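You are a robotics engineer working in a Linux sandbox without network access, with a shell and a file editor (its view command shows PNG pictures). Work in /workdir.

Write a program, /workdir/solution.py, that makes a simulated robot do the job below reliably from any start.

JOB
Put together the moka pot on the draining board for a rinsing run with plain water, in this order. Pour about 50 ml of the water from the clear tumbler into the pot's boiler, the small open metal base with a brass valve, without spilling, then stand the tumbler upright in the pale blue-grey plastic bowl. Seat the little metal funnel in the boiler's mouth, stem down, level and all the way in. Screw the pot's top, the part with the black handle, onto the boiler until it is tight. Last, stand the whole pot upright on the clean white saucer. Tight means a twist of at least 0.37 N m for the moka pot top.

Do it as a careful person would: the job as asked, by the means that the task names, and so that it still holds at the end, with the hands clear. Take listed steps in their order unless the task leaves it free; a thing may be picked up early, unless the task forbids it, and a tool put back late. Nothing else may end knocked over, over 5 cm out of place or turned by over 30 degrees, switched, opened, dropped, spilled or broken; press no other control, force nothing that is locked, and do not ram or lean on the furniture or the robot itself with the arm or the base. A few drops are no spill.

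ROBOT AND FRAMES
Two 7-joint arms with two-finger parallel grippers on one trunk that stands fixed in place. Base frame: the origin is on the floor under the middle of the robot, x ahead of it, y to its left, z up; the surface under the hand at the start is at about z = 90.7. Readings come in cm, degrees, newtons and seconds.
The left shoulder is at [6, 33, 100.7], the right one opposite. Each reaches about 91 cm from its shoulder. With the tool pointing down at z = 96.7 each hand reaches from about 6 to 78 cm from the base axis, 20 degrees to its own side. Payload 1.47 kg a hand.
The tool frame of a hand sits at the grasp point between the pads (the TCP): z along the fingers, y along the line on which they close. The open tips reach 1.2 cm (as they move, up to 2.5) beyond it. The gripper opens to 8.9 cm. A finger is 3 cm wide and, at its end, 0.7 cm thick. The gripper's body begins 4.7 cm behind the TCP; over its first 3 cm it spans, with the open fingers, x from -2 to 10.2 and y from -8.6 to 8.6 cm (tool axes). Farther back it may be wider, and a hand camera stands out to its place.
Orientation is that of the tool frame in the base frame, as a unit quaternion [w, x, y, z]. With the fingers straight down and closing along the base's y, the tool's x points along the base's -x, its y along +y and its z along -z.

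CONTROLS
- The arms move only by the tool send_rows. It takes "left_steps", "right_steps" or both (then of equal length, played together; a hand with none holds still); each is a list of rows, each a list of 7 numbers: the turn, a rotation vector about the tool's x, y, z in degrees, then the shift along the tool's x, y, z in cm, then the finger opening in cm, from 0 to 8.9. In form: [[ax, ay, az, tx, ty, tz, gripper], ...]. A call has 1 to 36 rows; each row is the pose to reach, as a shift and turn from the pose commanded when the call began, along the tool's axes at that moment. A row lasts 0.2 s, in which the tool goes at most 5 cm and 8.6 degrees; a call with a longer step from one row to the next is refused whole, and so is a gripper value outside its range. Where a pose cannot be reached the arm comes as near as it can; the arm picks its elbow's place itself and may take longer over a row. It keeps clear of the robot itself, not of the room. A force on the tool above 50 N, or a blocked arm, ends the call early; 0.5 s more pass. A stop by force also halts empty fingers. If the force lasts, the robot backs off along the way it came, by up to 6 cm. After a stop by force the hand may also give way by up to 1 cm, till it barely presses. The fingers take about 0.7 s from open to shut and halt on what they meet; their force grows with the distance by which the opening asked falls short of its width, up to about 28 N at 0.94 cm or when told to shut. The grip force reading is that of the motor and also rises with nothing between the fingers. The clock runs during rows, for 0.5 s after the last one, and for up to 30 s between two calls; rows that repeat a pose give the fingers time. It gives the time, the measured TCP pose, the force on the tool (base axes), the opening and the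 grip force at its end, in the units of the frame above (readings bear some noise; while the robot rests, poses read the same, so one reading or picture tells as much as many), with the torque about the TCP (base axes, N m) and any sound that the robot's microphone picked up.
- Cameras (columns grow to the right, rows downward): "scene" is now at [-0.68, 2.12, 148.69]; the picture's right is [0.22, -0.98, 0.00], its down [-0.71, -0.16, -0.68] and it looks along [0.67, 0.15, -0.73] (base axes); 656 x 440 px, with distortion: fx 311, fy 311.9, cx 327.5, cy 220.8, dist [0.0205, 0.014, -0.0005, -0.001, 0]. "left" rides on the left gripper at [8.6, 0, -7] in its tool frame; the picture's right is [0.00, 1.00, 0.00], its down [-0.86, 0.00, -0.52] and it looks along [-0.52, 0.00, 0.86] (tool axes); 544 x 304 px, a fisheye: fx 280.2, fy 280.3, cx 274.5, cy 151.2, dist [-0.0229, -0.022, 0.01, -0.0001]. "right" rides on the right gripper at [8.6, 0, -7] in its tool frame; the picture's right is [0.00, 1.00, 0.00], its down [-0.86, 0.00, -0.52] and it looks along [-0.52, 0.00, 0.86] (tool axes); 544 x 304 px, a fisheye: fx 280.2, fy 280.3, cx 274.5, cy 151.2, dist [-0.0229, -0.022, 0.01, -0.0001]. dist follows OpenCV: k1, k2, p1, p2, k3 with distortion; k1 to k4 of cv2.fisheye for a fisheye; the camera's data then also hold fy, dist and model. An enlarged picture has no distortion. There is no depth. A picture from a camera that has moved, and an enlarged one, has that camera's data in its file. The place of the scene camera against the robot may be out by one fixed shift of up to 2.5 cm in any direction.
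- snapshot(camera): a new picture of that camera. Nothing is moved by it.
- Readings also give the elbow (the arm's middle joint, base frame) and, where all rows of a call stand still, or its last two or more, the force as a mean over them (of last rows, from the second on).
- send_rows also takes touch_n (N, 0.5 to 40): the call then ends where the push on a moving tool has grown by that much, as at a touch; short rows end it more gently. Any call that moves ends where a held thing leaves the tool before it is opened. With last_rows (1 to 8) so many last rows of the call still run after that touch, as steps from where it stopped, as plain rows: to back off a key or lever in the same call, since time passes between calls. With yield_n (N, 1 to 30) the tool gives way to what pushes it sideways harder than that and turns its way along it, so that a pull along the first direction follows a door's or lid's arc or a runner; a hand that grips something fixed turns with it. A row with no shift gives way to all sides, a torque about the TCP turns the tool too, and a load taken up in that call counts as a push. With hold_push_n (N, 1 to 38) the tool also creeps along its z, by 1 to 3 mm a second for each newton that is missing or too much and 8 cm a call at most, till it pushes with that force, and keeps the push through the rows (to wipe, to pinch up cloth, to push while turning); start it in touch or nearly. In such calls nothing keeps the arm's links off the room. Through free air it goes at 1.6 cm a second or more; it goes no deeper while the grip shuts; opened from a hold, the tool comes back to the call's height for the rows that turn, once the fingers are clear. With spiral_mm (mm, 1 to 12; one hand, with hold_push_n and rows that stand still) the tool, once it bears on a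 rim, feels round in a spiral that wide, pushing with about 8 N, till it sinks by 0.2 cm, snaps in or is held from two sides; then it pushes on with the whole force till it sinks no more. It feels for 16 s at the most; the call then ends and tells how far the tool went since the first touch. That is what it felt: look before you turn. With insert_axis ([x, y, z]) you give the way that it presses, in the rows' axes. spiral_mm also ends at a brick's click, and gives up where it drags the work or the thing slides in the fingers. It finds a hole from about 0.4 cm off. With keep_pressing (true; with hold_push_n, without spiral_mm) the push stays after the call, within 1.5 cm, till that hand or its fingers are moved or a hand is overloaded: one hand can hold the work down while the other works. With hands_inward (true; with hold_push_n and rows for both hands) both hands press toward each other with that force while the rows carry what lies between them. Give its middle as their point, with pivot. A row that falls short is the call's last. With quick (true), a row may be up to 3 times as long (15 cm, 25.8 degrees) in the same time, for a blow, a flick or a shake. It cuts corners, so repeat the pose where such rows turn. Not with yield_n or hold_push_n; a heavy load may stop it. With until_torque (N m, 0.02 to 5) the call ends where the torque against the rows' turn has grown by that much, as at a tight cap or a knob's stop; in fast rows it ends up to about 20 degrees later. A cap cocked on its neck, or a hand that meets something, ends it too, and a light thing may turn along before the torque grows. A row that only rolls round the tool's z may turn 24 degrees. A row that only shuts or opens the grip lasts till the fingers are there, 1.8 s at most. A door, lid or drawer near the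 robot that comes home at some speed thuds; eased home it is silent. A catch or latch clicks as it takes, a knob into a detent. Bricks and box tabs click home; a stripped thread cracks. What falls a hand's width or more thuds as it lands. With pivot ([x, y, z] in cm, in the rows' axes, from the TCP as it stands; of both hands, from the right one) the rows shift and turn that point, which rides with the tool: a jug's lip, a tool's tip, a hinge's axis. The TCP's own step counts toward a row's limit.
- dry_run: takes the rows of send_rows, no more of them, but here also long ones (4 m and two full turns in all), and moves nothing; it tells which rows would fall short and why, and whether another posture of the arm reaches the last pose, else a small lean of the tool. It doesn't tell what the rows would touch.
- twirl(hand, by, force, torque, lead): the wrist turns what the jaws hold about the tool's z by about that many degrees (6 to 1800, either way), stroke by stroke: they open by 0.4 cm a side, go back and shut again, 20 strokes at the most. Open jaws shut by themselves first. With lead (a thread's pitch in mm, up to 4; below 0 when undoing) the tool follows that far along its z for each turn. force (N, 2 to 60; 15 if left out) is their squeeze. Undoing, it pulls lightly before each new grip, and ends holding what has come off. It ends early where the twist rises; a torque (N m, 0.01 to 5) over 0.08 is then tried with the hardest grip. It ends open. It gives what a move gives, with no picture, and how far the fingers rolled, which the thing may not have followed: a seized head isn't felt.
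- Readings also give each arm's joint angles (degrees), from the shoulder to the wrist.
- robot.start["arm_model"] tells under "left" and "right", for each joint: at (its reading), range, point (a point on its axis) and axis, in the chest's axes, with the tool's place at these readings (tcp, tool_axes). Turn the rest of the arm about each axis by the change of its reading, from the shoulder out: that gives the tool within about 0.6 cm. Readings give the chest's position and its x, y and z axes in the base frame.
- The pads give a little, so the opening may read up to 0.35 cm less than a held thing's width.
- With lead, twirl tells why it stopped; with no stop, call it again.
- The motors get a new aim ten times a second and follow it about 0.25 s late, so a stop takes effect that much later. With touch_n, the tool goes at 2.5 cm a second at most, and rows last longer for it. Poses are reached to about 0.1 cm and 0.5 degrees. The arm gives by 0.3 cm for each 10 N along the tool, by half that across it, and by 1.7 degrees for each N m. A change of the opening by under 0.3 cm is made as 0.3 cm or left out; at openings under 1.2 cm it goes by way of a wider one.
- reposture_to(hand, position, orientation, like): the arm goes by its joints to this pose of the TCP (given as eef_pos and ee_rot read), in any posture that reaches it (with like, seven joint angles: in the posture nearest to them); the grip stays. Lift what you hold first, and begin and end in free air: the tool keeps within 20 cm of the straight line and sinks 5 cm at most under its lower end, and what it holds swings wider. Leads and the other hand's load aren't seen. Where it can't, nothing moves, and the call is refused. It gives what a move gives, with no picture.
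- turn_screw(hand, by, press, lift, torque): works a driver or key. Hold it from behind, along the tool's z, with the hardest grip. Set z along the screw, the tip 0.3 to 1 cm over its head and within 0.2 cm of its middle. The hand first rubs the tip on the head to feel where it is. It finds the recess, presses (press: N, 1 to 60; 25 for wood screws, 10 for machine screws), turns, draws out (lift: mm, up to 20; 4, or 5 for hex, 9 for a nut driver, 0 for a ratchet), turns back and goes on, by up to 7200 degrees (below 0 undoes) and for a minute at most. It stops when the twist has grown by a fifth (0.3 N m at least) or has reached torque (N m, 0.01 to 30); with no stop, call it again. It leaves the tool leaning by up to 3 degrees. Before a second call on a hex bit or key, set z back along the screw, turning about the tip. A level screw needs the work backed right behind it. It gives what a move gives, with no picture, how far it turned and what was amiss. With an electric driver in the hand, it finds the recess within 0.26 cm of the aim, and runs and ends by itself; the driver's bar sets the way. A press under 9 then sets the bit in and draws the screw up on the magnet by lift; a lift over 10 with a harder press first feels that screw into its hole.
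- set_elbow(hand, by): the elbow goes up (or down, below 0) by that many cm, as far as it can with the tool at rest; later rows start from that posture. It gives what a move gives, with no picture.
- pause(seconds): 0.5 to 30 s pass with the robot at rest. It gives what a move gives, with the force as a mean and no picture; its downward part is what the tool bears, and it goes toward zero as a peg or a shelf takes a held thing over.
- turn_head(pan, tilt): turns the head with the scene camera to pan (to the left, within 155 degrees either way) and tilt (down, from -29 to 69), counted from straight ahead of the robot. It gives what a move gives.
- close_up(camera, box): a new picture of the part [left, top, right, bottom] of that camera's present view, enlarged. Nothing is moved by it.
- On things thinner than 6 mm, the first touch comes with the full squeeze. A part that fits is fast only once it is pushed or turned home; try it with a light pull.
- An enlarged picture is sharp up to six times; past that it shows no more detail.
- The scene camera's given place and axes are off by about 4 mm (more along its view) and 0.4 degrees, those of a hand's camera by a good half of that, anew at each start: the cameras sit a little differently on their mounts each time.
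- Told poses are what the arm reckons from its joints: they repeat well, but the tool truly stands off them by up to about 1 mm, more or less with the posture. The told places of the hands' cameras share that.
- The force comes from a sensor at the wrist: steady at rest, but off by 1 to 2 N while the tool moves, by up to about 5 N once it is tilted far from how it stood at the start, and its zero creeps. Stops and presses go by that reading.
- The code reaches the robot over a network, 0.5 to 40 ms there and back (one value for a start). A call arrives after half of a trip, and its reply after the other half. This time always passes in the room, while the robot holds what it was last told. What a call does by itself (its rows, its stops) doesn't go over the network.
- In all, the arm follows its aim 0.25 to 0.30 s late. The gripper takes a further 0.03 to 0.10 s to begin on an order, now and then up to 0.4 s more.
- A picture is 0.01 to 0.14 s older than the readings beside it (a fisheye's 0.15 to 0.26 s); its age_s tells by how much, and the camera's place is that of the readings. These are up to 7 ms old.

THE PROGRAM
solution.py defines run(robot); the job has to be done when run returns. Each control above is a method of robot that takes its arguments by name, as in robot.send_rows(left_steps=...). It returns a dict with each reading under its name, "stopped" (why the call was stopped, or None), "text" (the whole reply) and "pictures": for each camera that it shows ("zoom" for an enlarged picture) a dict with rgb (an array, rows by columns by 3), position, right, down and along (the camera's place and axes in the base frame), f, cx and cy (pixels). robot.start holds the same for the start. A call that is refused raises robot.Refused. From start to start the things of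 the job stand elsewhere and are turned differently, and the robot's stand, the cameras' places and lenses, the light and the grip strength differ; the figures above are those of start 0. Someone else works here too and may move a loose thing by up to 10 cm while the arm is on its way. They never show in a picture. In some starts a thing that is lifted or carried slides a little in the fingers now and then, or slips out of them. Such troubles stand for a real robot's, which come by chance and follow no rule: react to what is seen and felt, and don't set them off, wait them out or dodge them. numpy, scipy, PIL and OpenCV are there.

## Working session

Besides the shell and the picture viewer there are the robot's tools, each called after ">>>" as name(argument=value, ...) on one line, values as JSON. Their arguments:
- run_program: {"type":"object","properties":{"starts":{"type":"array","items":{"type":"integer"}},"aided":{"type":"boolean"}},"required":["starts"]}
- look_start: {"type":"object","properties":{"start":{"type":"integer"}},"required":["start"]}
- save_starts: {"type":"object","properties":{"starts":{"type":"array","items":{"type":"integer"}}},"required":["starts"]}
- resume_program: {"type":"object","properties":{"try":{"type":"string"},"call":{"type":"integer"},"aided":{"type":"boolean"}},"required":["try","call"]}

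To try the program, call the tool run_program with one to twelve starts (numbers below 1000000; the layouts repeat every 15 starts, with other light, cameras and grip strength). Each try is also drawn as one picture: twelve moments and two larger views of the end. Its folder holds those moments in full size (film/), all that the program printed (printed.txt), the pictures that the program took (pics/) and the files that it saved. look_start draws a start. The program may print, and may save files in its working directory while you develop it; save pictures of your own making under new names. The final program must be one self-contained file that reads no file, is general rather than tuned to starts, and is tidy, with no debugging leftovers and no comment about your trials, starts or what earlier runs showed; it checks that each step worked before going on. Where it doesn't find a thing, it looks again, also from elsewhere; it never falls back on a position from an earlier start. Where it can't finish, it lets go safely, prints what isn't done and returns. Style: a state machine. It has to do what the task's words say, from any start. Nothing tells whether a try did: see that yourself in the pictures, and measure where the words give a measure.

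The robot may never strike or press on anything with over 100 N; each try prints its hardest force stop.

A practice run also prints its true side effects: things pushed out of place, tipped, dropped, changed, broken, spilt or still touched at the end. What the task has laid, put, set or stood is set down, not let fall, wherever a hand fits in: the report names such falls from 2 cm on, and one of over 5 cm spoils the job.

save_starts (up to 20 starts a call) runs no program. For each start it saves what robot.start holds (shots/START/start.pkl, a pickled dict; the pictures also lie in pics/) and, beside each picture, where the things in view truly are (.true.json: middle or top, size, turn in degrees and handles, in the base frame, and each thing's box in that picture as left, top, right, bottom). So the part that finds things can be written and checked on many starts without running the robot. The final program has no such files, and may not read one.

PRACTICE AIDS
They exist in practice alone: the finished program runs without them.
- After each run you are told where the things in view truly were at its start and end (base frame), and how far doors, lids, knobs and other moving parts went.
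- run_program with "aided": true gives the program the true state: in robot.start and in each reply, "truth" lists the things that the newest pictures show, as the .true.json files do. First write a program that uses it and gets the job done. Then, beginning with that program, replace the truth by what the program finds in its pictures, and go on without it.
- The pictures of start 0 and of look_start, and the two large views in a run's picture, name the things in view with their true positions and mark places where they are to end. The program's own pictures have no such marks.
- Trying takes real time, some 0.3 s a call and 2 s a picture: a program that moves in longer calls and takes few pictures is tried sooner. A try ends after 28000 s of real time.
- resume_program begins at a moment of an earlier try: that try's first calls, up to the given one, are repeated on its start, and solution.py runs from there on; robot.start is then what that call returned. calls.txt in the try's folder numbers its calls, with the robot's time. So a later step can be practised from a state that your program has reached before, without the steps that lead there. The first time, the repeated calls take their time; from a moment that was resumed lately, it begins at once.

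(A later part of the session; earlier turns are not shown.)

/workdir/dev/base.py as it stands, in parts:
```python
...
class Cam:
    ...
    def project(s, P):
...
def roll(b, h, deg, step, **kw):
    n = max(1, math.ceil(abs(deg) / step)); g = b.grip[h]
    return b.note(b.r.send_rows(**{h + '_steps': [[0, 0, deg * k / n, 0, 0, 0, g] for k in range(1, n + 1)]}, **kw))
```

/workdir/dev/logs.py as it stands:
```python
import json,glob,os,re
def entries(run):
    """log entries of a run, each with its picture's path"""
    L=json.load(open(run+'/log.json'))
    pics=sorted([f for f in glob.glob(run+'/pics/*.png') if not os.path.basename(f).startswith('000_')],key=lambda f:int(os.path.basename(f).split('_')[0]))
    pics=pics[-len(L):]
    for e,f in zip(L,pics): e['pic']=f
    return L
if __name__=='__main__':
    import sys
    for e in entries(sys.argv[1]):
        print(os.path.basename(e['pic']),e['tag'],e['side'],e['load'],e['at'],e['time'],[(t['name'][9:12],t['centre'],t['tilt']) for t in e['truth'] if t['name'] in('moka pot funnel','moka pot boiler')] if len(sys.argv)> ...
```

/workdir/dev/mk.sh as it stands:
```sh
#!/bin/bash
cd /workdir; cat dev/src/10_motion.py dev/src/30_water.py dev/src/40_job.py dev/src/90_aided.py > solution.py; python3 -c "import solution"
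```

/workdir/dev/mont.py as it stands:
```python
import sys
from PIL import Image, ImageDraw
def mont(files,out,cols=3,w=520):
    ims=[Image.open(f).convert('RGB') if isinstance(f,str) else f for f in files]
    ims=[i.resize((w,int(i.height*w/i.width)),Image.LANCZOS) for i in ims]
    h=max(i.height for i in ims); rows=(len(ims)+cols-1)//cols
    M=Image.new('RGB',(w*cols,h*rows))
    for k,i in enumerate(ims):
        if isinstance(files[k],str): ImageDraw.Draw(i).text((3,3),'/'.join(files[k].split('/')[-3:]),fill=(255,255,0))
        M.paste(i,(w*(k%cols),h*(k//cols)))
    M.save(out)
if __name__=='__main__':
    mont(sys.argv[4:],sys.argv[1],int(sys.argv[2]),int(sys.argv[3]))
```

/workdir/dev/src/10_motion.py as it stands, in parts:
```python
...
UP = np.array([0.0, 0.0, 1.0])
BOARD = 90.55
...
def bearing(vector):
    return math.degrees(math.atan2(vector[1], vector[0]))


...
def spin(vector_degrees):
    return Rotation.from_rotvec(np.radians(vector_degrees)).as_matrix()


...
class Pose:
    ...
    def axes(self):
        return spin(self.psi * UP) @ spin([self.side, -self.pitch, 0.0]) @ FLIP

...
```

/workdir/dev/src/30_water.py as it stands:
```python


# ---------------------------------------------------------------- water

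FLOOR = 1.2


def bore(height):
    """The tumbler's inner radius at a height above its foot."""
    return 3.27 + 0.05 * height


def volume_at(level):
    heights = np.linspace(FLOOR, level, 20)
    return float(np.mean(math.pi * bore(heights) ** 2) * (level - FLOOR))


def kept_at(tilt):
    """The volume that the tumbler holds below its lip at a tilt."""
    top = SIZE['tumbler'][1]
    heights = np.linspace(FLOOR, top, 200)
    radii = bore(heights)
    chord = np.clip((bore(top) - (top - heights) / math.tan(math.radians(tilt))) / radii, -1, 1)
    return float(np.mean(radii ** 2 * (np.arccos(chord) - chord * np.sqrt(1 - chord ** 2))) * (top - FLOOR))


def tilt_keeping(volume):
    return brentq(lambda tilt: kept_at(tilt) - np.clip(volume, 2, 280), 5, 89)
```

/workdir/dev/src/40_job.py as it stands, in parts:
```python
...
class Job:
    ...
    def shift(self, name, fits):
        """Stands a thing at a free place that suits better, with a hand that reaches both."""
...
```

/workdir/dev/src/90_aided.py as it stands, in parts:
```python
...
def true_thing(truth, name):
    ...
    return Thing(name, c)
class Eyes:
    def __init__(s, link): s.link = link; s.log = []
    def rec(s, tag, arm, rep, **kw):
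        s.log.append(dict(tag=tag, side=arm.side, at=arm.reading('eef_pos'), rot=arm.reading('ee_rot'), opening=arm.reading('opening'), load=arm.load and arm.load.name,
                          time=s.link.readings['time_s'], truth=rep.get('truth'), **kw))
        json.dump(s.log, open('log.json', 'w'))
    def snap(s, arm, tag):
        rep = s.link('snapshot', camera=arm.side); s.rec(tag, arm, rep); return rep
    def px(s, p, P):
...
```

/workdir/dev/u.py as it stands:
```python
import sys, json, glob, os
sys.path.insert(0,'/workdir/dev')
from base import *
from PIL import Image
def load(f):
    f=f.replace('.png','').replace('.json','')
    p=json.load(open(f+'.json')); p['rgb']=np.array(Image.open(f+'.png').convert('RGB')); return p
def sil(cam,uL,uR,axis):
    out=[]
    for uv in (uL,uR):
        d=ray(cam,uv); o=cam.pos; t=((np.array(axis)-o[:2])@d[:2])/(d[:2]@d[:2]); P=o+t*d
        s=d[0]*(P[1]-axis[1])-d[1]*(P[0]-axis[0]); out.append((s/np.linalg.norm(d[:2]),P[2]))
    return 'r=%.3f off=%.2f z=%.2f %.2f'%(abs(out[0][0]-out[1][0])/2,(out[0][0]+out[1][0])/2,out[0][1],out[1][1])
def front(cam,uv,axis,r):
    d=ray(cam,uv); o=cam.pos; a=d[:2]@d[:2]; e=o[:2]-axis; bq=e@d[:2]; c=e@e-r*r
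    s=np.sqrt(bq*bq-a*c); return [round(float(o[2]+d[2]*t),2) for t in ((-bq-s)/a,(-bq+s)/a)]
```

View /workdir/runs/015_start0/film.png

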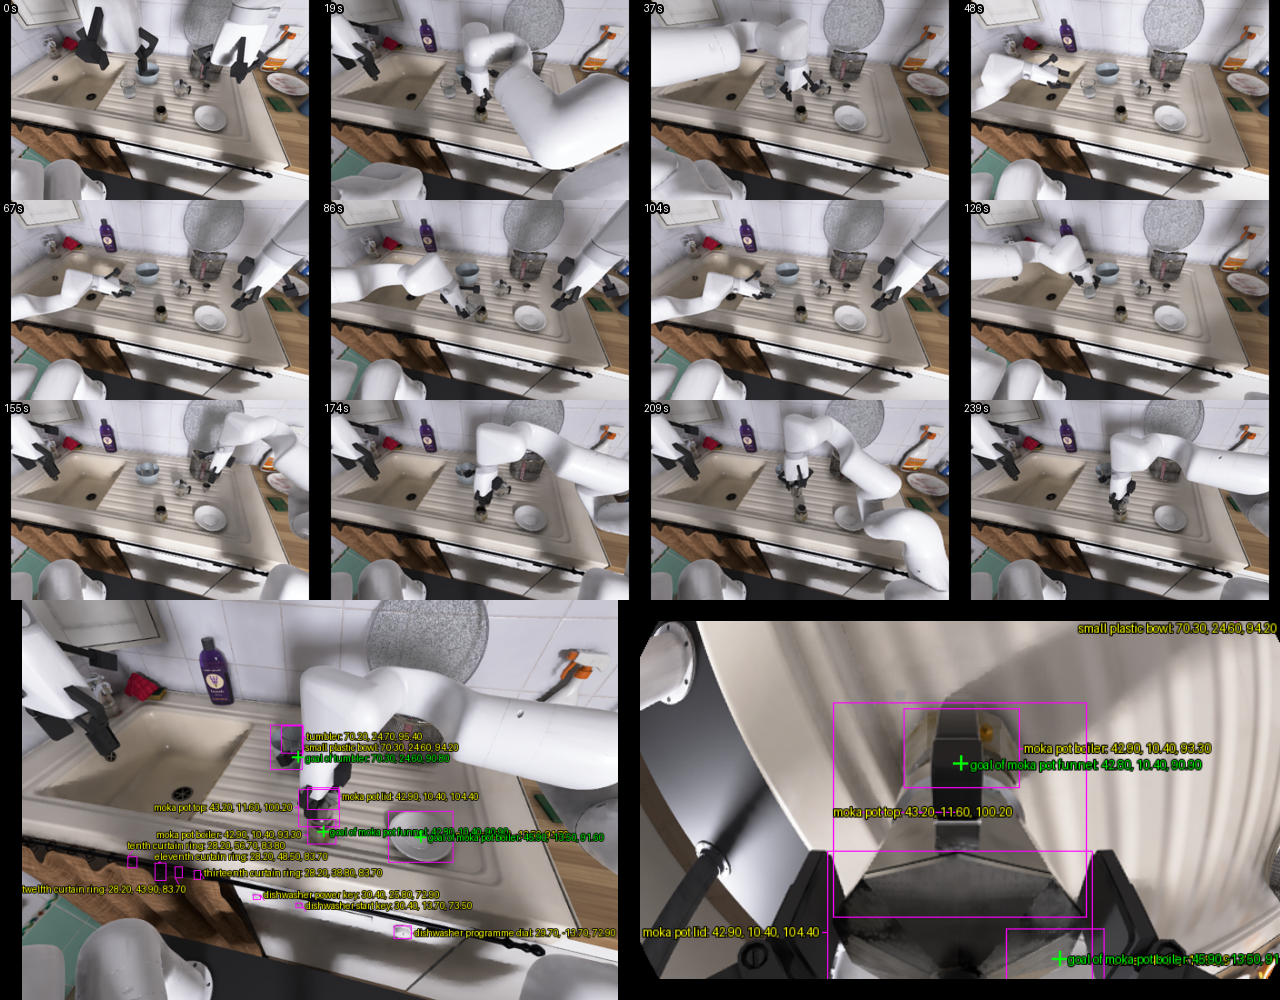

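```bash
cd /workdir; python3 dev/logs.py runs/015_start0 | head -44 | cut -c1-80; cd runs/015_start0/pics; python3 ../../../dev/mont.py /tmp/m.png 3 544 143_zoom.png 148_zoom.png 164_zoom.png 174_zoom.png 180_zoom.png 185_zoom.png 158_right.png 163_right.png 197_right.png
```

```text
006_left.png survey left None [38.0, 16.05, 128.01] 12.7 
007_zoom.png survey zoom left None [38.0, 16.05, 128.01] 12.7 
008_zoom.png survey zoom left None [38.0, 16.05, 128.01] 12.7 
009_right.png survey right None [37.98, -15.98, 128.03] 12.7 
010_zoom.png survey zoom right None [37.98, -15.98, 128.03] 12.7 
011_zoom.png survey zoom right None [37.98, -15.98, 128.03] 12.7 
018_right.png locate boiler right None [40.9, 11.94, 105.61] 20.1 
019_zoom.png zoom boiler right None [40.9, 11.94, 105.61] 20.1 
023_right.png locate boiler right None [44.68, 8.63, 105.59] 26.6 
024_zoom.png zoom boiler right None [44.68, 8.63, 105.59] 26.6 
031_left.png locate boiler left None [44.18, 12.44, 105.64] 36.6 
032_zoom.png zoom boiler left None [44.18, 12.44, 105.64] 36.6 
035_left.png locate boiler left None [41.48, 8.2, 105.63] 42.6 
036_zoom.png zoom boiler left None [41.48, 8.2, 105.63] 42.6 
041_left.png locate tumbler left None [49.31, 38.93, 104.02] 49.1 
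042_zoom.png zoom tumbler left None [49.31, 38.93, 104.02] 49.1 
044_left.png locate tumbler left None [49.38, 38.94, 97.95] 50.3 
045_zoom.png zoom tumbler left None [49.38, 38.94, 97.95] 50.3 
057_left.png hand left tumbler [53.46, 31.94, 95.49] 63.4 
061_right.png locate boiler right None [38.07, -16.29, 115.53] 68.1 
062_zoom.png zoom boiler right None [38.07, -16.29, 115.53] 68.1 
070_left.png hand left tumbler [40.22, 17.35, 103.32] 78.2 
071_right.png locate boiler right None [38.08, -16.28, 115.54] 78.2 
072_zoom.png zoom boiler right None [38.08, -16.28, 115.54] 78.2 
081_left.png hand left tumbler [41.06, 15.25, 105.38] 93.7 
082_right.png locate boiler right None [38.07, -16.29, 115.54] 93.7 
083_zoom.png zoom boiler right None [38.07, -16.29, 115.54] 93.7 
087_left.png hand left tumbler [53.31, 32.03, 96.06] 98.5 
097_left.png locate tumbler left None [49.33, 38.81, 97.95] 108.6 
098_zoom.png zoom tumbler left None [49.33, 38.81, 97.95] 108.6 
107_left.png locate bowl left None [67.84, 24.92, 113.14] 119.2 
108_zoom.png zoom bowl left None [67.84, 24.92, 113.14] 119.2 
111_left.png locate tumbler left None [51.58, 30.95, 109.56] 122.3 
112_zoom.png zoom tumbler left None [51.58, 30.95, 109.56] 122.3 
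114_left.png locate tumbler left None [54.11, 30.75, 102.69] 123.5 
115_zoom.png zoom tumbler left None [54.11, 30.75, 102.69] 123.5 
123_left.png hand left tumbler [54.12, 30.83, 99.75] 132.4 
126_left.png locate bowl left tumbler [70.27, 24.66, 108.13] 137.4 
127_zoom.png zoom bowl left tumbler [70.27, 24.66, 108.13] 137.4 
128_left.png hand left tumbler [70.27, 24.66, 108.13] 137.4 
135_left.png locate tumbler left None [70.24, 24.62, 107.67] 145.8 
136_zoom.png zoom tumbler left None [70.24, 24.62, 107.67] 145.8 
142_right.png locate funnel right None [64.67, -13.57, 103.32] 154.8 
143_zoom.png zoom funnel right None [64.67, -13.57, 103.32] 154.8 
```

View /tmp/m.png

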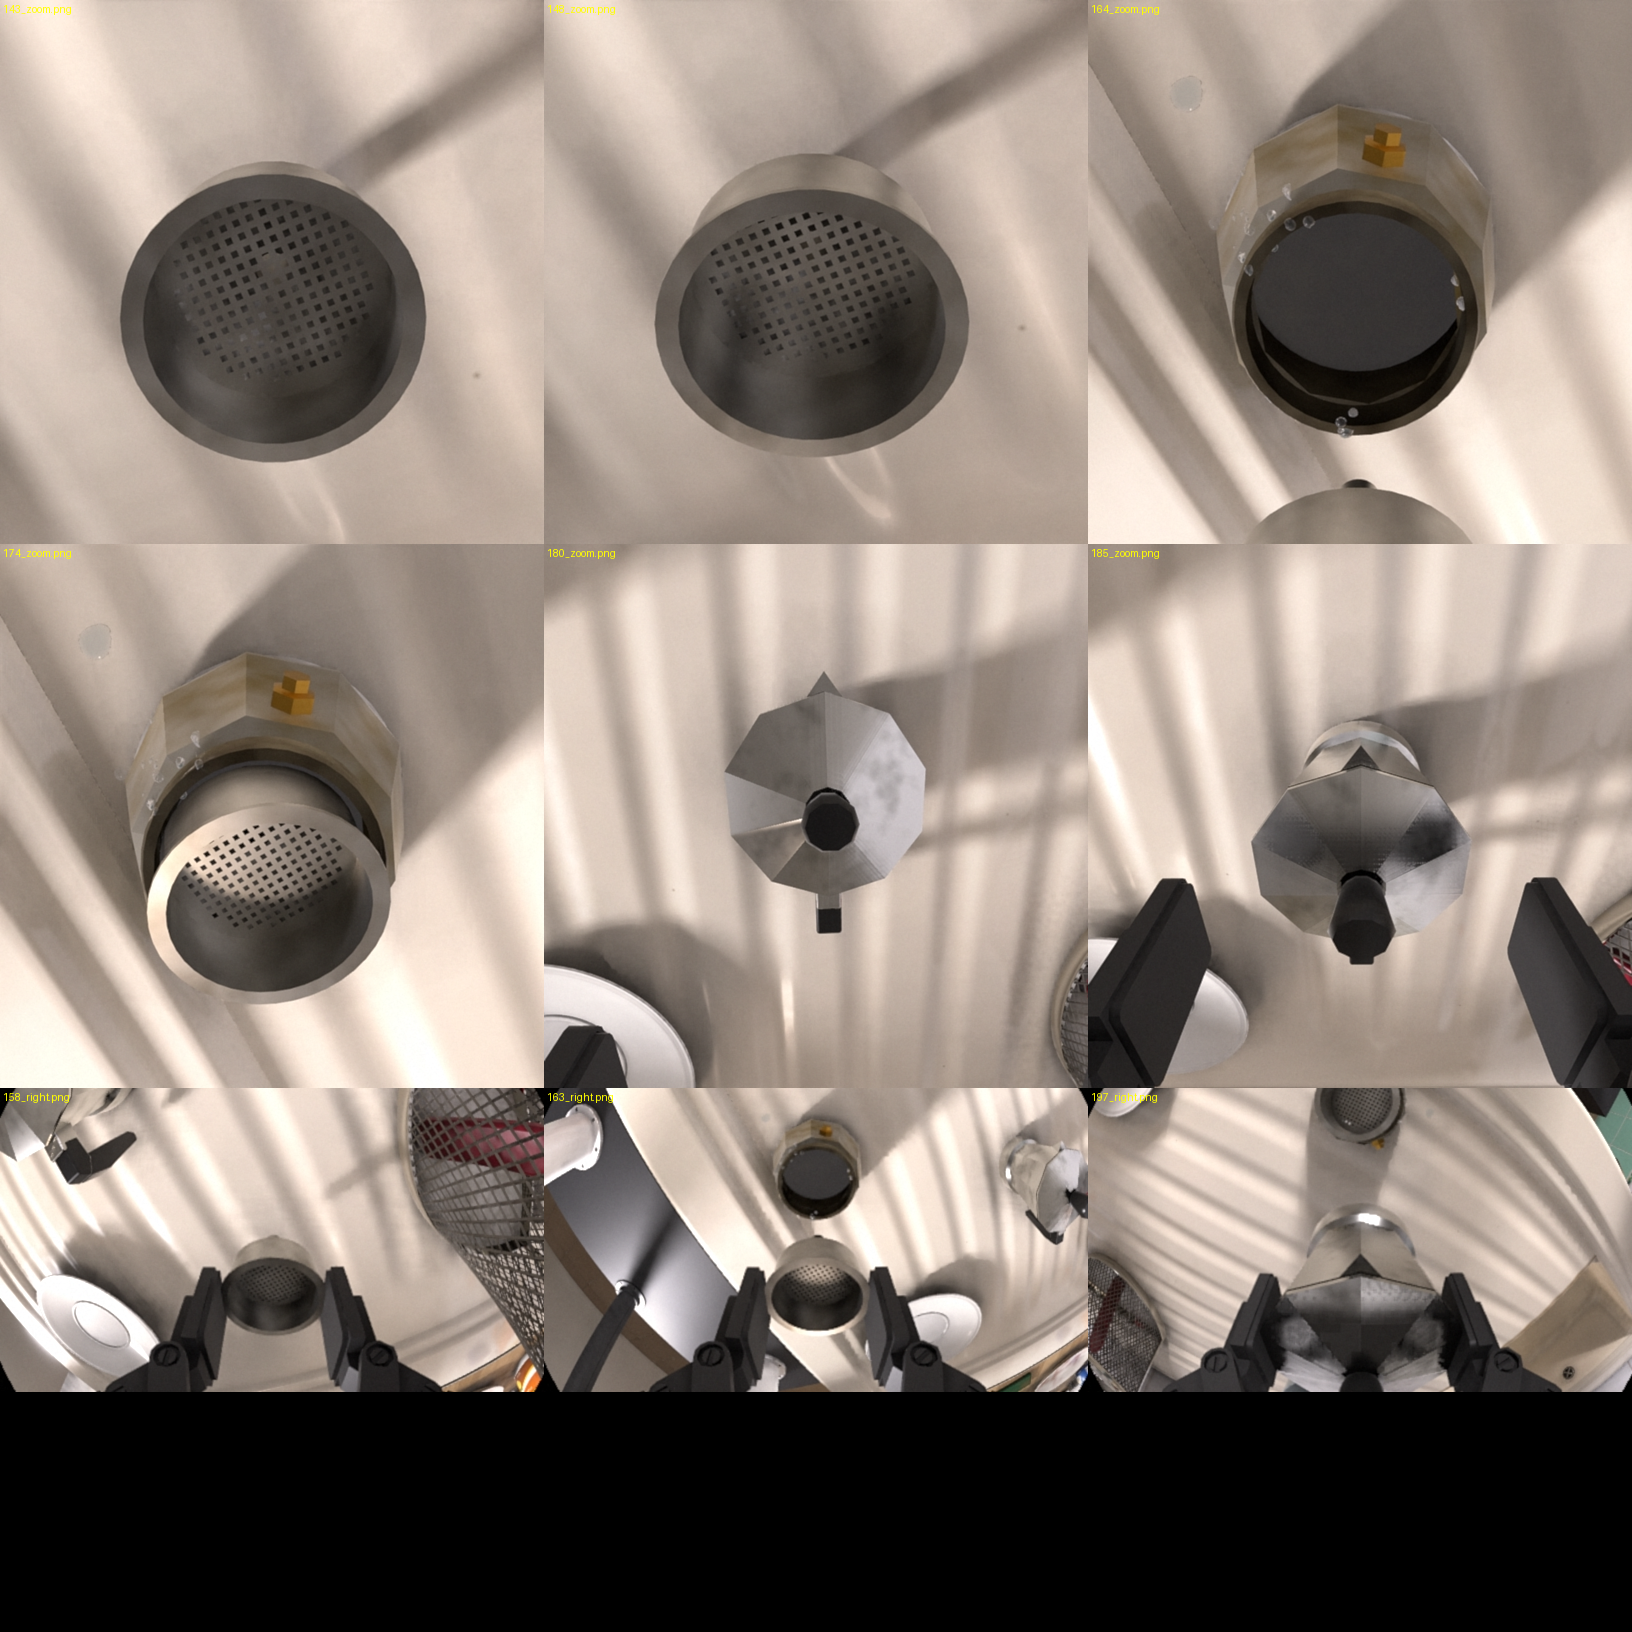

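```bash
cd /workdir/runs/015_start0/pics; python3 ../../../dev/mont.py /tmp/m.png 3 544 042_zoom.png 045_zoom.png 098_zoom.png 072_zoom.png 083_zoom.png 127_zoom.png 057_left.png 070_left.png 081_left.png
```

```text
(no output)
```

View /tmp/m.png

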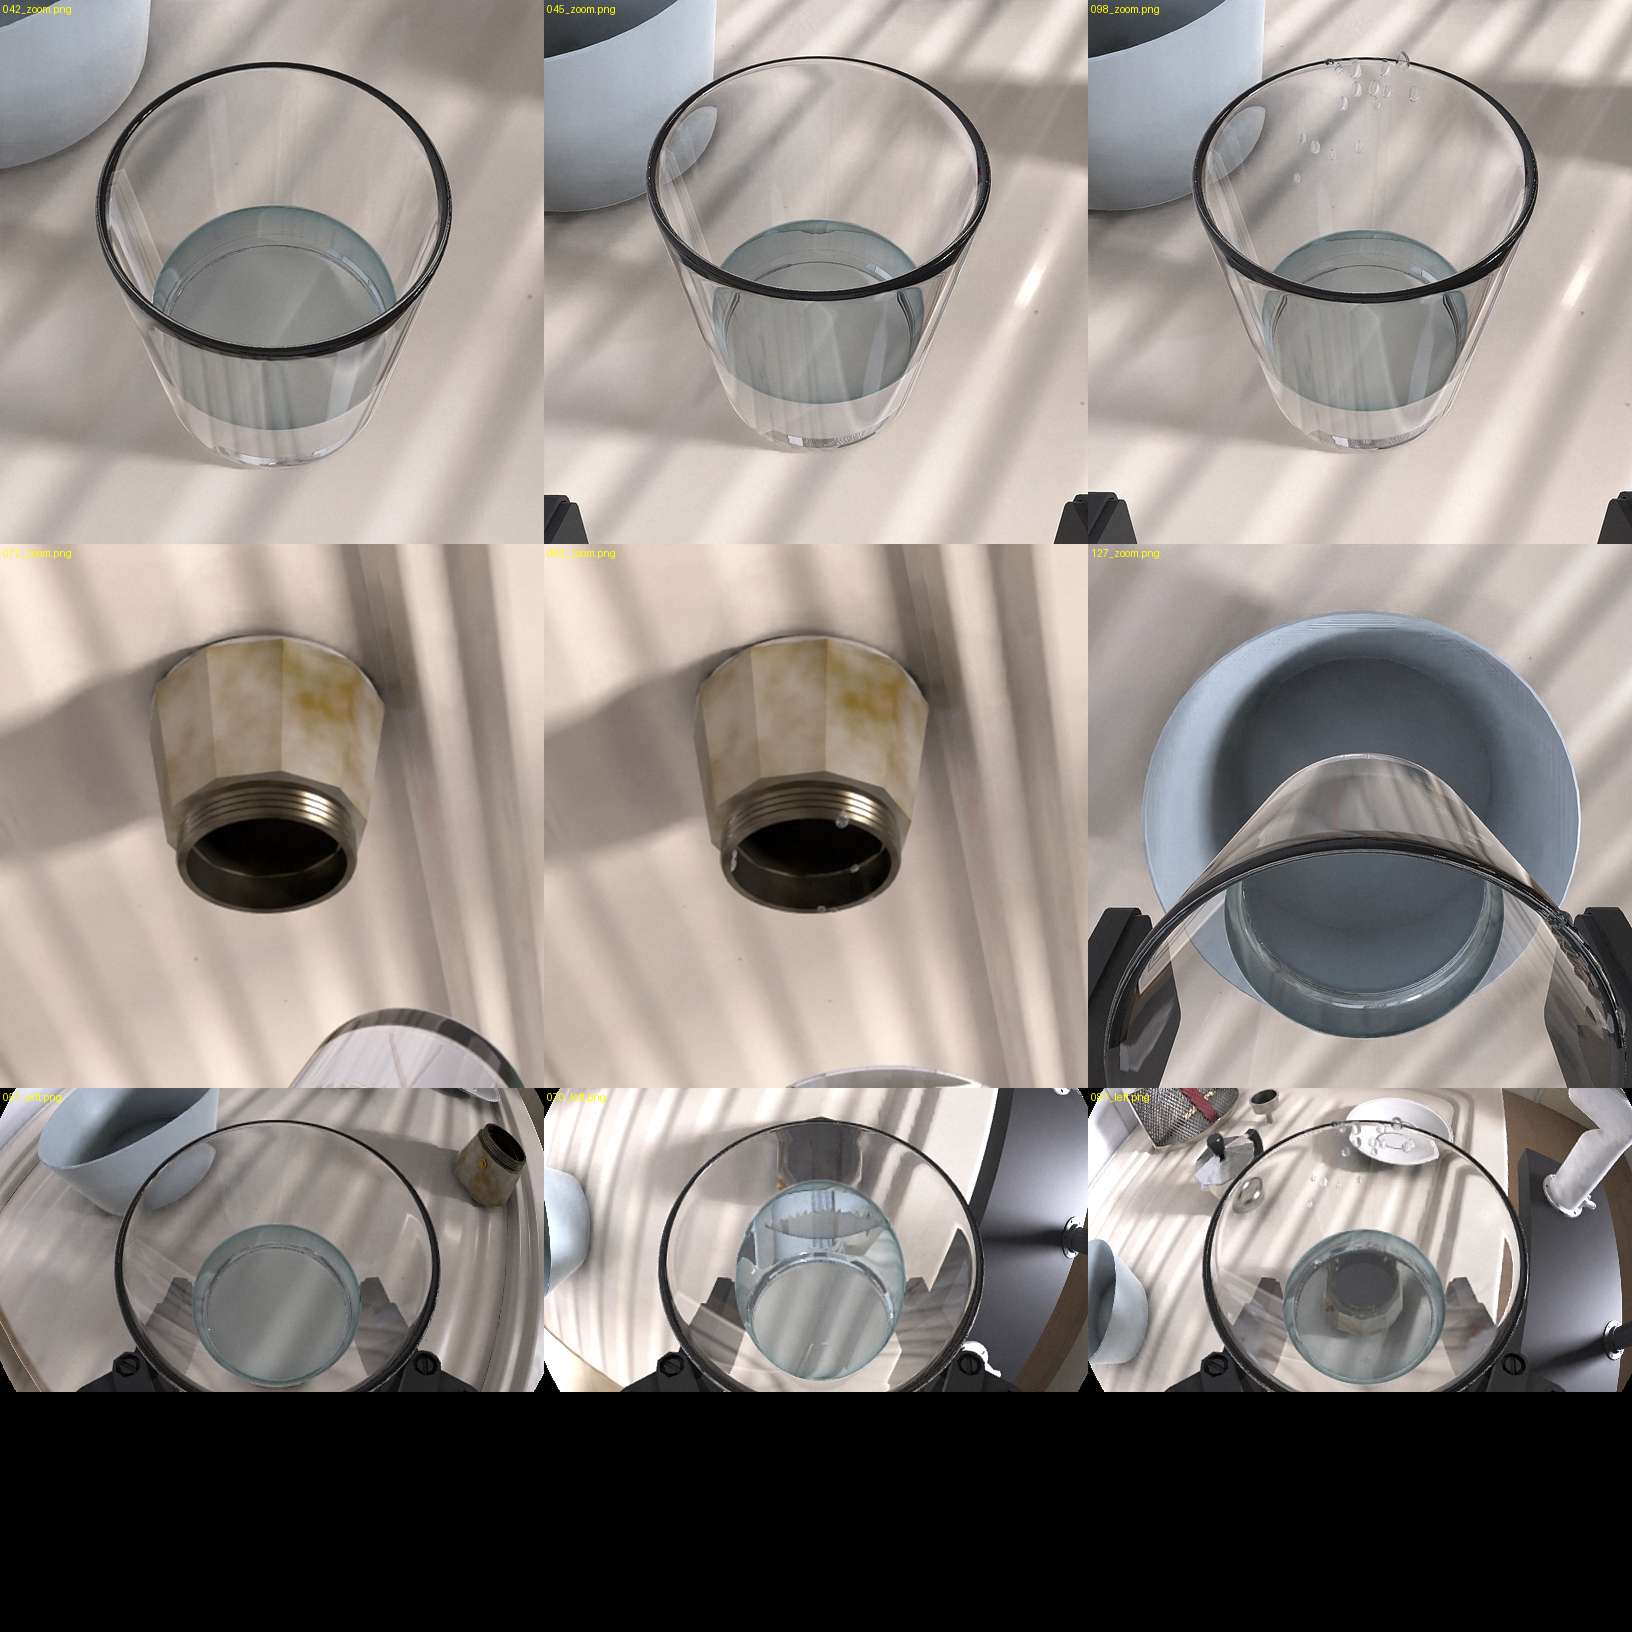

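```bash
cd /workdir; cat runs/015_start0/pics/164_zoom.json; echo; cat runs/015_start0/pics/163_right.json; echo; cat > dev/unwrap.py <<'EOF'
import sys; sys.path.insert(0,'/workdir/dev')
from u import *
def polar(f,c,r0,r1,n=720,m=160):
    cam=Cam(load(f)); a=np.linspace(0,2*np.pi,n)+math.atan2(cam.pos[1]-c[1],cam.pos[0]-c[0]); r=np.linspace(r0,r1,m)
    P=np.array(c)+r[:,None,None]*np.stack([np.cos(a),np.sin(a),0*a],-1)[None]
    uv=cam.project(P).astype(np.float32)
    im=cv2.remap(cam.rgb,uv[...,0],uv[...,1],cv2.INTER_LINEAR)
    return (255*(im/255.)**.6).astype(np.uint8)
EOF
python3 - <<'EOF'
import sys; sys.path.insert(0,'/workdir/dev')
from unwrap import *
d='runs/015_start0/pics/'
rows=[polar(d+'019_zoom',[42.8,10.25,96.02],1.8,3.),polar(d+'032_zoom',[42.8,10.25,96.02],1.8,3.),polar(d+'164_zoom',[42.8,10.25,96.02],1.8,3.),polar(d+'143_zoom',[65.7,-11.3,95.75],1.6,2.8),
polar(d+'042_zoom',[54.1,30.7,99.6],3.2,4.4),polar(d+'045_zoom',[54.1,30.7,99.6],3.2,4.4),polar(d+'112_zoom',[54.1,30.7,99.6],3.2,4.4),polar(d+'108_zoom',[70.3,24.6,98.05],6.6,8.2)]
Image.fromarray(np.hstack([np.vstack(rows[:4]),np.vstack(rows[4:])])).save('/tmp/m.png')
EOF
```

```text
{"position": [45.51, 15.85, 112.51], "right": [0.902, -0.4316, -0.0023], "down": [-0.3682, -0.7723, 0.5178], "along": [-0.2252, -0.4662, -0.8555], "f": 850.0, "cx": 271.6, "cy": 492.3, "age_s": 0.235}
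{"position": [45.5, 15.85, 112.51], "right": [0.9021, -0.4315, -0.0023], "down": [-0.3681, -0.7723, 0.5178], "along": [-0.2252, -0.4662, -0.8555], "f": 280.2, "cx": 274.5, "cy": 151.2, "fy": 280.3, "dist": [-0.0229, -0.022, 0.01, -0.0001], "model": "fisheye", "age_s": 0.239}
```

View /tmp/m.png

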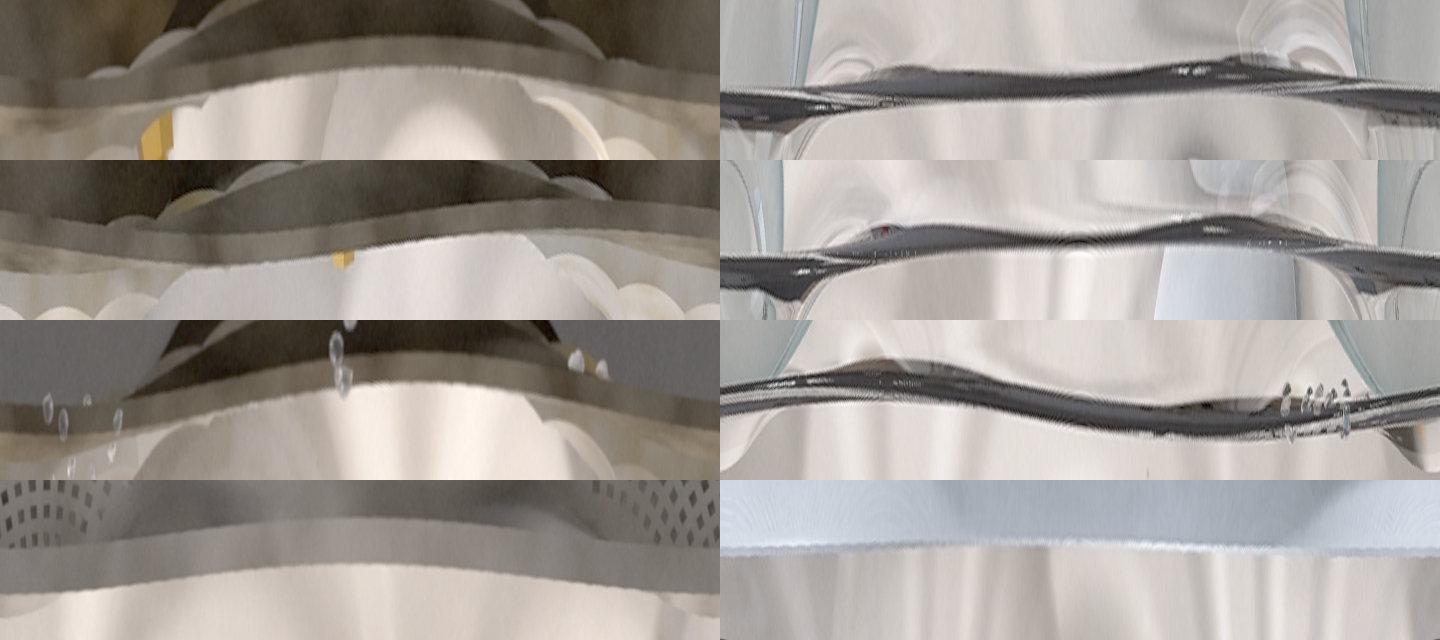

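```bash
cd /workdir; cat > dev/src/20_vision.py <<'EOF'


# ---------------------------------------------------------------- pictures

class Picture:
    """An enlarged picture of a hand's camera, with that camera's place put right by shift."""

    def __init__(self, data, shift=np.zeros(3)):
        u, _, vt = np.linalg.svd(np.array([data['right'], data['down'], data['along']], float))
        self.eye = np.array(data['position'], float) + shift
        self.matrix = np.array([[data['f'], 0, data['cx']], [0, data['f'], data['cy']], [0, 0, 1]]) @ u @ vt
        self.rgb = cv2.GaussianBlur(np.asarray(data['rgb'], np.float32), (0, 0), 1.0) + 8.0

    def pixels(self, points):
        seen = (points - self.eye) @ self.matrix.T
        return seen[..., :2] / np.maximum(seen[..., 2:], 1e-6)

    def colours(self, points):
        """The colours at an array of points with two index axes; nan outside the picture."""
        return cv2.remap(self.rgb, self.pixels(points).astype(np.float32), None, cv2.INTER_LINEAR,
                         borderValue=(math.nan,) * 3)

    def plan(self, corner, cell, shape, z):
        """The level plane at height z as seen from straight above: rows go along x, columns along y."""
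        plane = np.column_stack([[0, cell, 0], [cell, 0, 0], [*corner, z] - self.eye])
        middle = np.array([corner[0] + cell * shape[0] / 2, corner[1] + cell * shape[1] / 2, z])
        pixels_a_cell = np.linalg.norm(self.matrix[0, :] - self.matrix[2, :] * (self.matrix[0] @ self.matrix[2])) \
            * cell / np.linalg.norm(middle - self.eye)
        rgb = cv2.GaussianBlur(self.rgb, (0, 0), max(0.3, 0.4 * pixels_a_cell))
        return cv2.warpPerspective(rgb, self.matrix @ plane, shape[::-1], borderValue=(math.nan,) * 3,
                                   flags=cv2.INTER_LINEAR | cv2.WARP_INVERSE_MAP)


def brightness(rgb):
    return np.log(rgb.mean(axis=-1))


def blueness(rgb):
    return np.log(rgb[..., 2] / rgb[..., 0])


@dataclass(frozen=True)
class Ring:
    """A level ring of a thing and what shows there.

    Edges: 'rise' and 'fall' get brighter or darker outward, 'edge' does either.
    Tones, against the board: 'dark', 'blue' and 'cool'.
    facing bounds the cosine between a point's outward direction and the way to the camera.
    """
    shows: str
    radius: float
    height: float
    weight: float = 1.0
    facing: tuple = (-1.0, 1.0)
    corners: int = 0

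    def points(self, count):
        """Points round the ring over the thing's foot, and the outward normal at each."""
        angles = (np.arange(count) + 0.5) * 2 * math.pi / count
        across, radii = angles, np.full(count, self.radius)
        if self.corners:
            sector = 2 * math.pi / self.corners
            across = (angles // sector + 0.5) * sector
            radii = radii * math.cos(sector / 2) / np.cos(angles - across)
        points = np.column_stack([radii * np.cos(angles), radii * np.sin(angles), np.full(count, self.height)])
        return points, np.column_stack([np.cos(across), np.sin(across), np.zeros(count)])


# What gives each thing away in a wide search.
SIGNS = {
    'tumbler': [Ring('fall', 3.66, 9.2), Ring('rise', 4.03, 9.2)],
    'bowl': [Ring('edge', 7.4, 7.55), Ring('blue', 6.6, 7.55), Ring('blue', 3.5, 7.55, 0.5)],
    'boiler': [Ring('rise', 2.48, 5.5), Ring('dark', 1.7, 5.5), Ring('edge', 3.4, 0.2), Ring('dark', 2.9, 2.0, 0.5)],
    'funnel': [Ring('rise', 2.35, 5.1, 1.5), Ring('dark', 1.5, 5.1, 0.5)],
    'top': [Ring('edge', 3.56, 7.0), Ring('rise', 0.95, 10.0, 0.7), Ring('dark', 0.5, 10.0, 0.7)],
    'saucer': [Ring('edge', 7.5, 1.95), Ring('edge', 3.3, 1.0, 0.5), Ring('cool', 5.5, 1.95, 0.7)],
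}

# The sharp edges by which each thing is measured.
OUTLINE = {
    'tumbler': [Ring('rise', 3.96, 9.15, facing=(-1.0, 0.3)), Ring('fall', 3.73, 9.2, facing=(0.3, 1.0))],
    'bowl': [Ring('edge', 7.4, 7.55)],
    'boiler': [Ring('rise', 2.5, 5.5), Ring('edge', 2.24, 5.5)],
    'funnel': [Ring('edge', 2.35, 5.1), Ring('edge', 1.99, 5.1)],
    'top': [Ring('edge', 3.65, 7.05, corners=10)],
    'saucer': [Ring('edge', 7.5, 1.95)],
}


def likeness(picture, rings, low, high, z, cell):
    """How well the rings show for each place of the foot on a grid from low to high (0 to 1)."""
    size = np.ceil((np.asarray(high) - low) / cell).astype(int) + 1
    border = math.ceil(max(ring.radius for ring in rings) / cell) + 1
    total = np.zeros(size, np.float32)
    for ring in rings:
        rgb = picture.plan(np.asarray(low) - border * cell, cell, tuple(size + 2 * border), z + ring.height)
        light, blue = brightness(rgb), blueness(rgb)
        if np.isnan(light).all():
            continue
        if ring.shows in ('rise', 'fall', 'edge'):
            slopes = np.array(np.gradient(cv2.GaussianBlur(light, (0, 0), 0.7))) * 3.0
            if ring.shows == 'edge':
                tints = np.array(np.gradient(cv2.GaussianBlur(blue, (0, 0), 1.0))) * 4.0
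                slopes = np.where((tints ** 2).sum(0) > (slopes ** 2).sum(0), tints, slopes)
            slopes = np.nan_to_num(slopes / np.sqrt((slopes ** 2).sum(0) + 0.07 ** 2))
            if ring.shows == 'edge':
                slopes = np.array([slopes[0] ** 2 - slopes[1] ** 2, 2 * slopes[0] * slopes[1]])
        else:
            darker, bluer = np.nanmedian(light) - light, blue - np.nanmedian(blue)
            tone = {'dark': (darker - 0.3) / 0.5, 'blue': (bluer - 0.08) / 0.1,
                    'cool': np.minimum(bluer / 0.05, (0.2 - bluer) / 0.05)}[ring.shows]
            tone = np.nan_to_num(np.clip(tone, 0, 1))
        points, normals = ring.points(40)
        for (i, j), (x, y, _) in zip(np.round(points[:, :2] / cell).astype(int) + border, normals):
            window = np.s_[..., i:i + size[0], j:j + size[1]]
            if ring.shows in ('rise', 'fall', 'edge'):
                a, b = {'rise': (x, y), 'fall': (-x, -y), 'edge': (x * x - y * y, 2 * x * y)}[ring.shows]
                total += ring.weight * (a * slopes[0][window] + b * slopes[1][window])
            else:
                total += ring.weight * tone[window]
    return total / (40 * sum(ring.weight for ring in rings))


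def peaks(scores, low, cell, count):
    """The best places of a likeness map as (score, [x, y]), no two within 2 cm."""
    scores, found, gap = scores.copy(), [], round(2.0 / cell)
    for _ in range(count):
        i, j = np.unravel_index(scores.argmax(), scores.shape)
        found.append((float(scores[i, j]), np.asarray(low) + cell * np.array([i, j])))
        scores[max(0, i - gap):i + gap + 1, max(0, j - gap):j + gap + 1] = -1
    return found


def trace(picture, rings, foot, axes, spread, reach=0.12):
    """Fits the rings to the edges near them.

    spread is how far x, y, z (cm) and the turns about them (degrees) may be off.
    Returns the foot, the axes and the share of the outline that lies on edges.
    """
    pivot = rings[0].height * UP
    parts = [ring.points(120) for ring in rings]
    points, normals = (np.concatenate(part) for part in zip(*parts))
    ring_of = [ring for ring in rings for _ in range(120)]
    toward = (picture.eye - foot) @ axes * [1, 1, 0]
    facing = normals @ toward / np.linalg.norm(toward)
    used = np.array([ring.facing[0] <= cosine <= ring.facing[1] for ring, cosine in zip(ring_of, facing)])
    signs = np.array([{'rise': 1, 'fall': -1, 'edge': 0}[ring.shows] for ring in ring_of])[used, None]
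    points, normals = points[used] - pivot, normals[used]
    spread = np.asarray(spread, float)

    def placed(change):
        turned = spin(change[3:] * spread[3:]) @ axes
        return foot + axes @ pivot + change[:3] * spread[:3], turned

    change = np.zeros(6)
    for window in (reach, 0.75 * reach, 0.5 * reach, 0.5 * reach):
        middle, turned = placed(change)
        at, out = middle + points @ turned.T, normals @ turned.T
        offsets = np.linspace(-window, window, 17)
        line = at[:, None] + offsets[:, None] * out[:, None]
        inner, outer = (picture.colours(line + side * 0.03 * out[:, None]) for side in (-1, 1))
        step = np.nan_to_num(outer - inner)
        strength = np.where(signs == 0, np.sqrt((step ** 2).mean(-1)), signs * step.mean(-1))
        index, best = np.arange(len(at)), strength[:, 1:-1].argmax(1) + 1
        before, peak, after = (strength[index, best + k] for k in (-1, 0, 1))
        contrast = peak / np.nan_to_num((inner + outer).mean(-1)[index, best] / 2, nan=1e3)
        weights = np.clip((contrast - 0.015) / 0.05, 0, 1) * (peak > before) * (peak > after)
        fraction = 0.5 * (before - after) / np.minimum(before - 2 * peak + after, -1e-6) * (weights > 0)
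        edges = picture.pixels(at + (offsets[best] + fraction * (offsets[1] - offsets[0]))[:, None] * out)
        along = picture.pixels(at + 0.01 * np.cross(turned[:, 2], out)) - picture.pixels(at)
        across = along[:, ::-1] * [1, -1] / np.linalg.norm(along, axis=1, keepdims=True)
        tolerance = 0.15 * reach * np.linalg.norm(along, axis=1).mean() / 0.01

        def misses(trial):
            middle, turned = placed(trial)
            return ((picture.pixels(middle + points @ turned.T) - edges) * across).sum(1) / tolerance

        change = least_squares(lambda trial: np.concatenate([weights * misses(trial), 0.5 * trial]),
                               change, loss='cauchy').x
    middle, turned = placed(change)
    return middle - turned @ pivot, turned, float(np.mean((weights > 0.2) * (np.abs(misses(change)) < 1.5)))
EOF
cat > dev/vt.py <<'EOF'
import sys,json,glob,os,time
sys.path.insert(0,'/workdir/dev')
from logs import entries
from PIL import Image
src=''.join(open('/workdir/dev/src/'+f).read() for f in ('10_motion.py','20_vision.py','30_water.py'))
src+=open('/workdir/dev/src/90_aided.py').read().split('class Eyes')[0]
exec(src)
def load(f):
    p=json.load(open(f.replace('.png','.json'))); p['rgb']=np.array(Image.open(f).convert('RGB')); return p
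def draw(pic,rings,foot,axes,img=None,col=(0,255,0)):
    if img is None: img=np.ascontiguousarray(np.clip(pic.rgb-8,0,255).astype(np.uint8))
    for r in rings:
        for u,v in pic.pixels(foot+r.points(60)[0]@axes.T):
            if abs(u)<2000 and abs(v)<2000: cv2.circle(img,(int(round(u)),int(round(v))),1,col,-1)
    return img
np.set_printoptions(precision=2,suppress=True,linewidth=200)
EOF
cat > /tmp/t1.py <<'EOF'
exec(open('/workdir/dev/vt.py').read())
L=entries('runs/015_start0')
S=[e for e in L if e['tag']=='survey zoom']
low,high,cell=np.array([32.,-45]),np.array([78.,52]),.13
for n in SIGNS:
    t0=time.time(); T=true_thing(S[0]['truth'],n)
    maps=[likeness(Picture(load(e['pic'])),SIGNS[n],low,high,BOARD,cell) for e in S]
    print(n,T.foot, round(time.time()-t0,2))
    for m in (np.maximum(maps[0],maps[1]),np.maximum(maps[2],maps[3])): print('    ',[(round(s,2),p.round(1).tolist()) for s,p in peaks(m,low,cell,4)])
for e in L:
    if e['tag'].startswith('zoom'):
        n=e['tag'][5:]; T=true_thing(e['truth'],n); pic=Picture(load(e['pic'])); t0=time.time()
        cell=.06; low=T.foot[:2]-2
        s,p=peaks(likeness(pic,OUTLINE[n],low,low+4,T.foot[2],cell),low,cell,1)[0]
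        f,ax,q=trace(pic,OUTLINE[n],np.array([*p,T.foot[2]]),spin((T.handle or 0)*UP),[.3,.3,.3,.01,.01,5 if n=='top' else .01])
        R=Rotation.from_quat(np.roll(e['rot'],-1)).as_matrix()
        print(e['pic'][-12:],e['side'],n,e['load'],'s %.2f q %.2f'%(s,q),'err',f-T.foot,'tool',R.T@(f-T.foot),round(bearing(ax[:,0]),1),round(time.time()-t0,2))
EOF
python3 /tmp/t1.py
```

```text
tumbler [54.1 30.7 90.4] 0.34
     [(0.99, [54.0, 30.7]), (0.29, [73.2, -2.6]), (0.28, [42.7, 10.2]), (0.27, [73.2, -5.1])]
     [(0.51, [54.1, 30.9]), (0.27, [52.3, 23.6]), (0.27, [74.2, -9.1]), (0.26, [66.4, -41.4])]
bowl [70.3 24.6 90.5] 0.37
     [(0.95, [70.4, 24.7]), (0.61, [68.3, 24.4]), (0.56, [67.8, 22.3]), (0.54, [65.7, 24.4])]
     [(0.94, [70.6, 25.1]), (0.6, [69.2, 22.0]), (0.57, [66.6, 22.1]), (0.55, [68.5, 24.2])]
boiler [42.8  10.3  90.55] 0.42
     [(0.85, [42.9, 10.4]), (0.64, [72.2, 22.5]), (0.61, [70.6, 27.3]), (0.58, [54.5, 48.9])]
     [(0.79, [42.8, 10.5]), (0.54, [37.8, -35.6]), (0.54, [71.4, 24.8]), (0.53, [72.4, 22.2])]
funnel [ 65.7  -11.3   90.67] 0.22
     [(0.99, [43.0, 10.2]), (0.97, [54.6, 49.1]), (0.96, [45.0, 46.5]), (0.73, [72.8, 21.2])]
     [(0.99, [42.9, 10.8]), (0.77, [73.0, 22.1]), (0.69, [38.4, -35.8]), (0.68, [38.4, 4.3])]
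top [61.    3.1  90.56] 0.35
     [(0.77, [61.1, 3.0]), (0.67, [63.8, -8.6]), (0.63, [52.9, 46.8]), (0.63, [42.0, 12.5])]
     [(0.8, [61.2, 3.4]), (0.68, [41.6, 7.4]), (0.66, [43.8, 7.5]), (0.6, [64.0, -12.2])]
saucer [ 45.9 -13.5  90.7] 0.4
     [(0.81, [46.2, -13.5]), (0.49, [70.5, 23.8]), (0.48, [70.1, 25.9]), (0.44, [44.1, -13.3])]
     [(0.56, [46.3, -13.3]), (0.48, [70.6, 25.1]), (0.37, [70.9, 23.0]), (0.37, [45.4, -11.2])]
019_zoom.png right boiler None s 0.89 q 0.81 err [ 0.09 -0.04 -0.23] tool [ 0.1  -0.03  0.23] 0.0 0.03
024_zoom.png right boiler None s 0.93 q 0.84 err [-0.14 -0.03 -0.2 ] tool [ 0.08 -0.12  0.2 ] -0.0 0.02
032_zoom.png left boiler None s 0.92 q 0.88 err [ 0.19  0.   -0.29] tool [-0.1  -0.16  0.29] 0.0 0.02
036_zoom.png left boiler None s 0.90 q 0.88 err [-0.05 -0.32 -0.35] tool [-0.3   0.12  0.35] -0.0 0.02
042_zoom.png left tumbler None s 0.81 q 0.91 err [ 0.07 -0.2   0.  ] tool [0.11 0.04 0.18] 0.0 0.03
045_zoom.png left tumbler None s 0.75 q 0.91 err [ 0.06 -0.15 -0.06] tool [0.03 0.02 0.17] 0.0 0.03
062_zoom.png right boiler None s 0.75 q 0.78 err [ 0.23  0.19 -0.31] tool [-0.16 -0.2   0.35] 0.0 0.03
072_zoom.png right boiler None s 0.83 q 0.86 err [ 0.22  0.16 -0.32] tool [-0.13 -0.19  0.35] 0.0 0.03
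083_zoom.png right boiler None s 0.76 q 0.80 err [ 0.24  0.33 -0.41] tool [-0.27 -0.18  0.47] 0.0 0.03
098_zoom.png left tumbler None s 0.59 q 0.52 err [-0.15  0.04 -0.02] tool [-0.07  0.11 -0.09] -0.0 0.03
108_zoom.png left bowl None s 0.79 q 0.43 err [-0.02 -0.03 -0.24] tool [-0.03  0.03  0.24] -0.0 0.02
112_zoom.png left tumbler None s 0.96 q 0.88 err [-0.03 -0.25  0.04] tool [-0.02  0.25 -0.04] -0.0 0.02
115_zoom.png left tumbler None s 0.93 q 0.87 err [ 0.05 -0.22 -0.15] tool [0.02 0.22 0.16] -0.0 0.02
127_zoom.png left bowl tumbler s 0.62 q 0.38 err [-0.09  0.13 -0.09] tool [-0.18 -0.01  0.05] -0.0 0.03
136_zoom.png left tumbler None s 0.90 q 0.79 err [-0.07 -0.25  0.07] tool [ 0.17  0.2  -0.03] 0.0 0.02
143_zoom.png right funnel None s 0.93 q 0.96 err [ 0.04  0.1  -0.03] tool [ 0.11 -0.    0.04] 0.0 0.02
148_zoom.png right funnel None s 0.86 q 0.93 err [-0.01  0.16 -0.01] tool [ 0.14 -0.08  0.01] 0.0 0.02
164_zoom.png right boiler funnel s 0.90 q 0.80 err [-0.04  0.1  -0.17] tool [ 0.08 -0.08  0.17] -0.0 0.02
174_zoom.png right boiler None s 0.69 q 0.32 err [-0.07  0.14  0.38] tool [ 0.09 -0.13 -0.38] -0.0 0.03
180_zoom.png right top None s 0.44 q 0.93 err [-0.06  0.17  0.56] tool [ 0.2  -0.02 -0.56] -90.0 0.02
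185_zoom.png right top None s 0.33 q 0.65 err [0.01 0.15 0.4 ] tool [ 0.15  0.01 -0.4 ] -90.2 0.02
198_zoom.png right boiler top s 0.45 q 0.30 err [-0.08 -0.29  0.32] tool [ 0.22 -0.21 -0.32] 0.0 0.03
```

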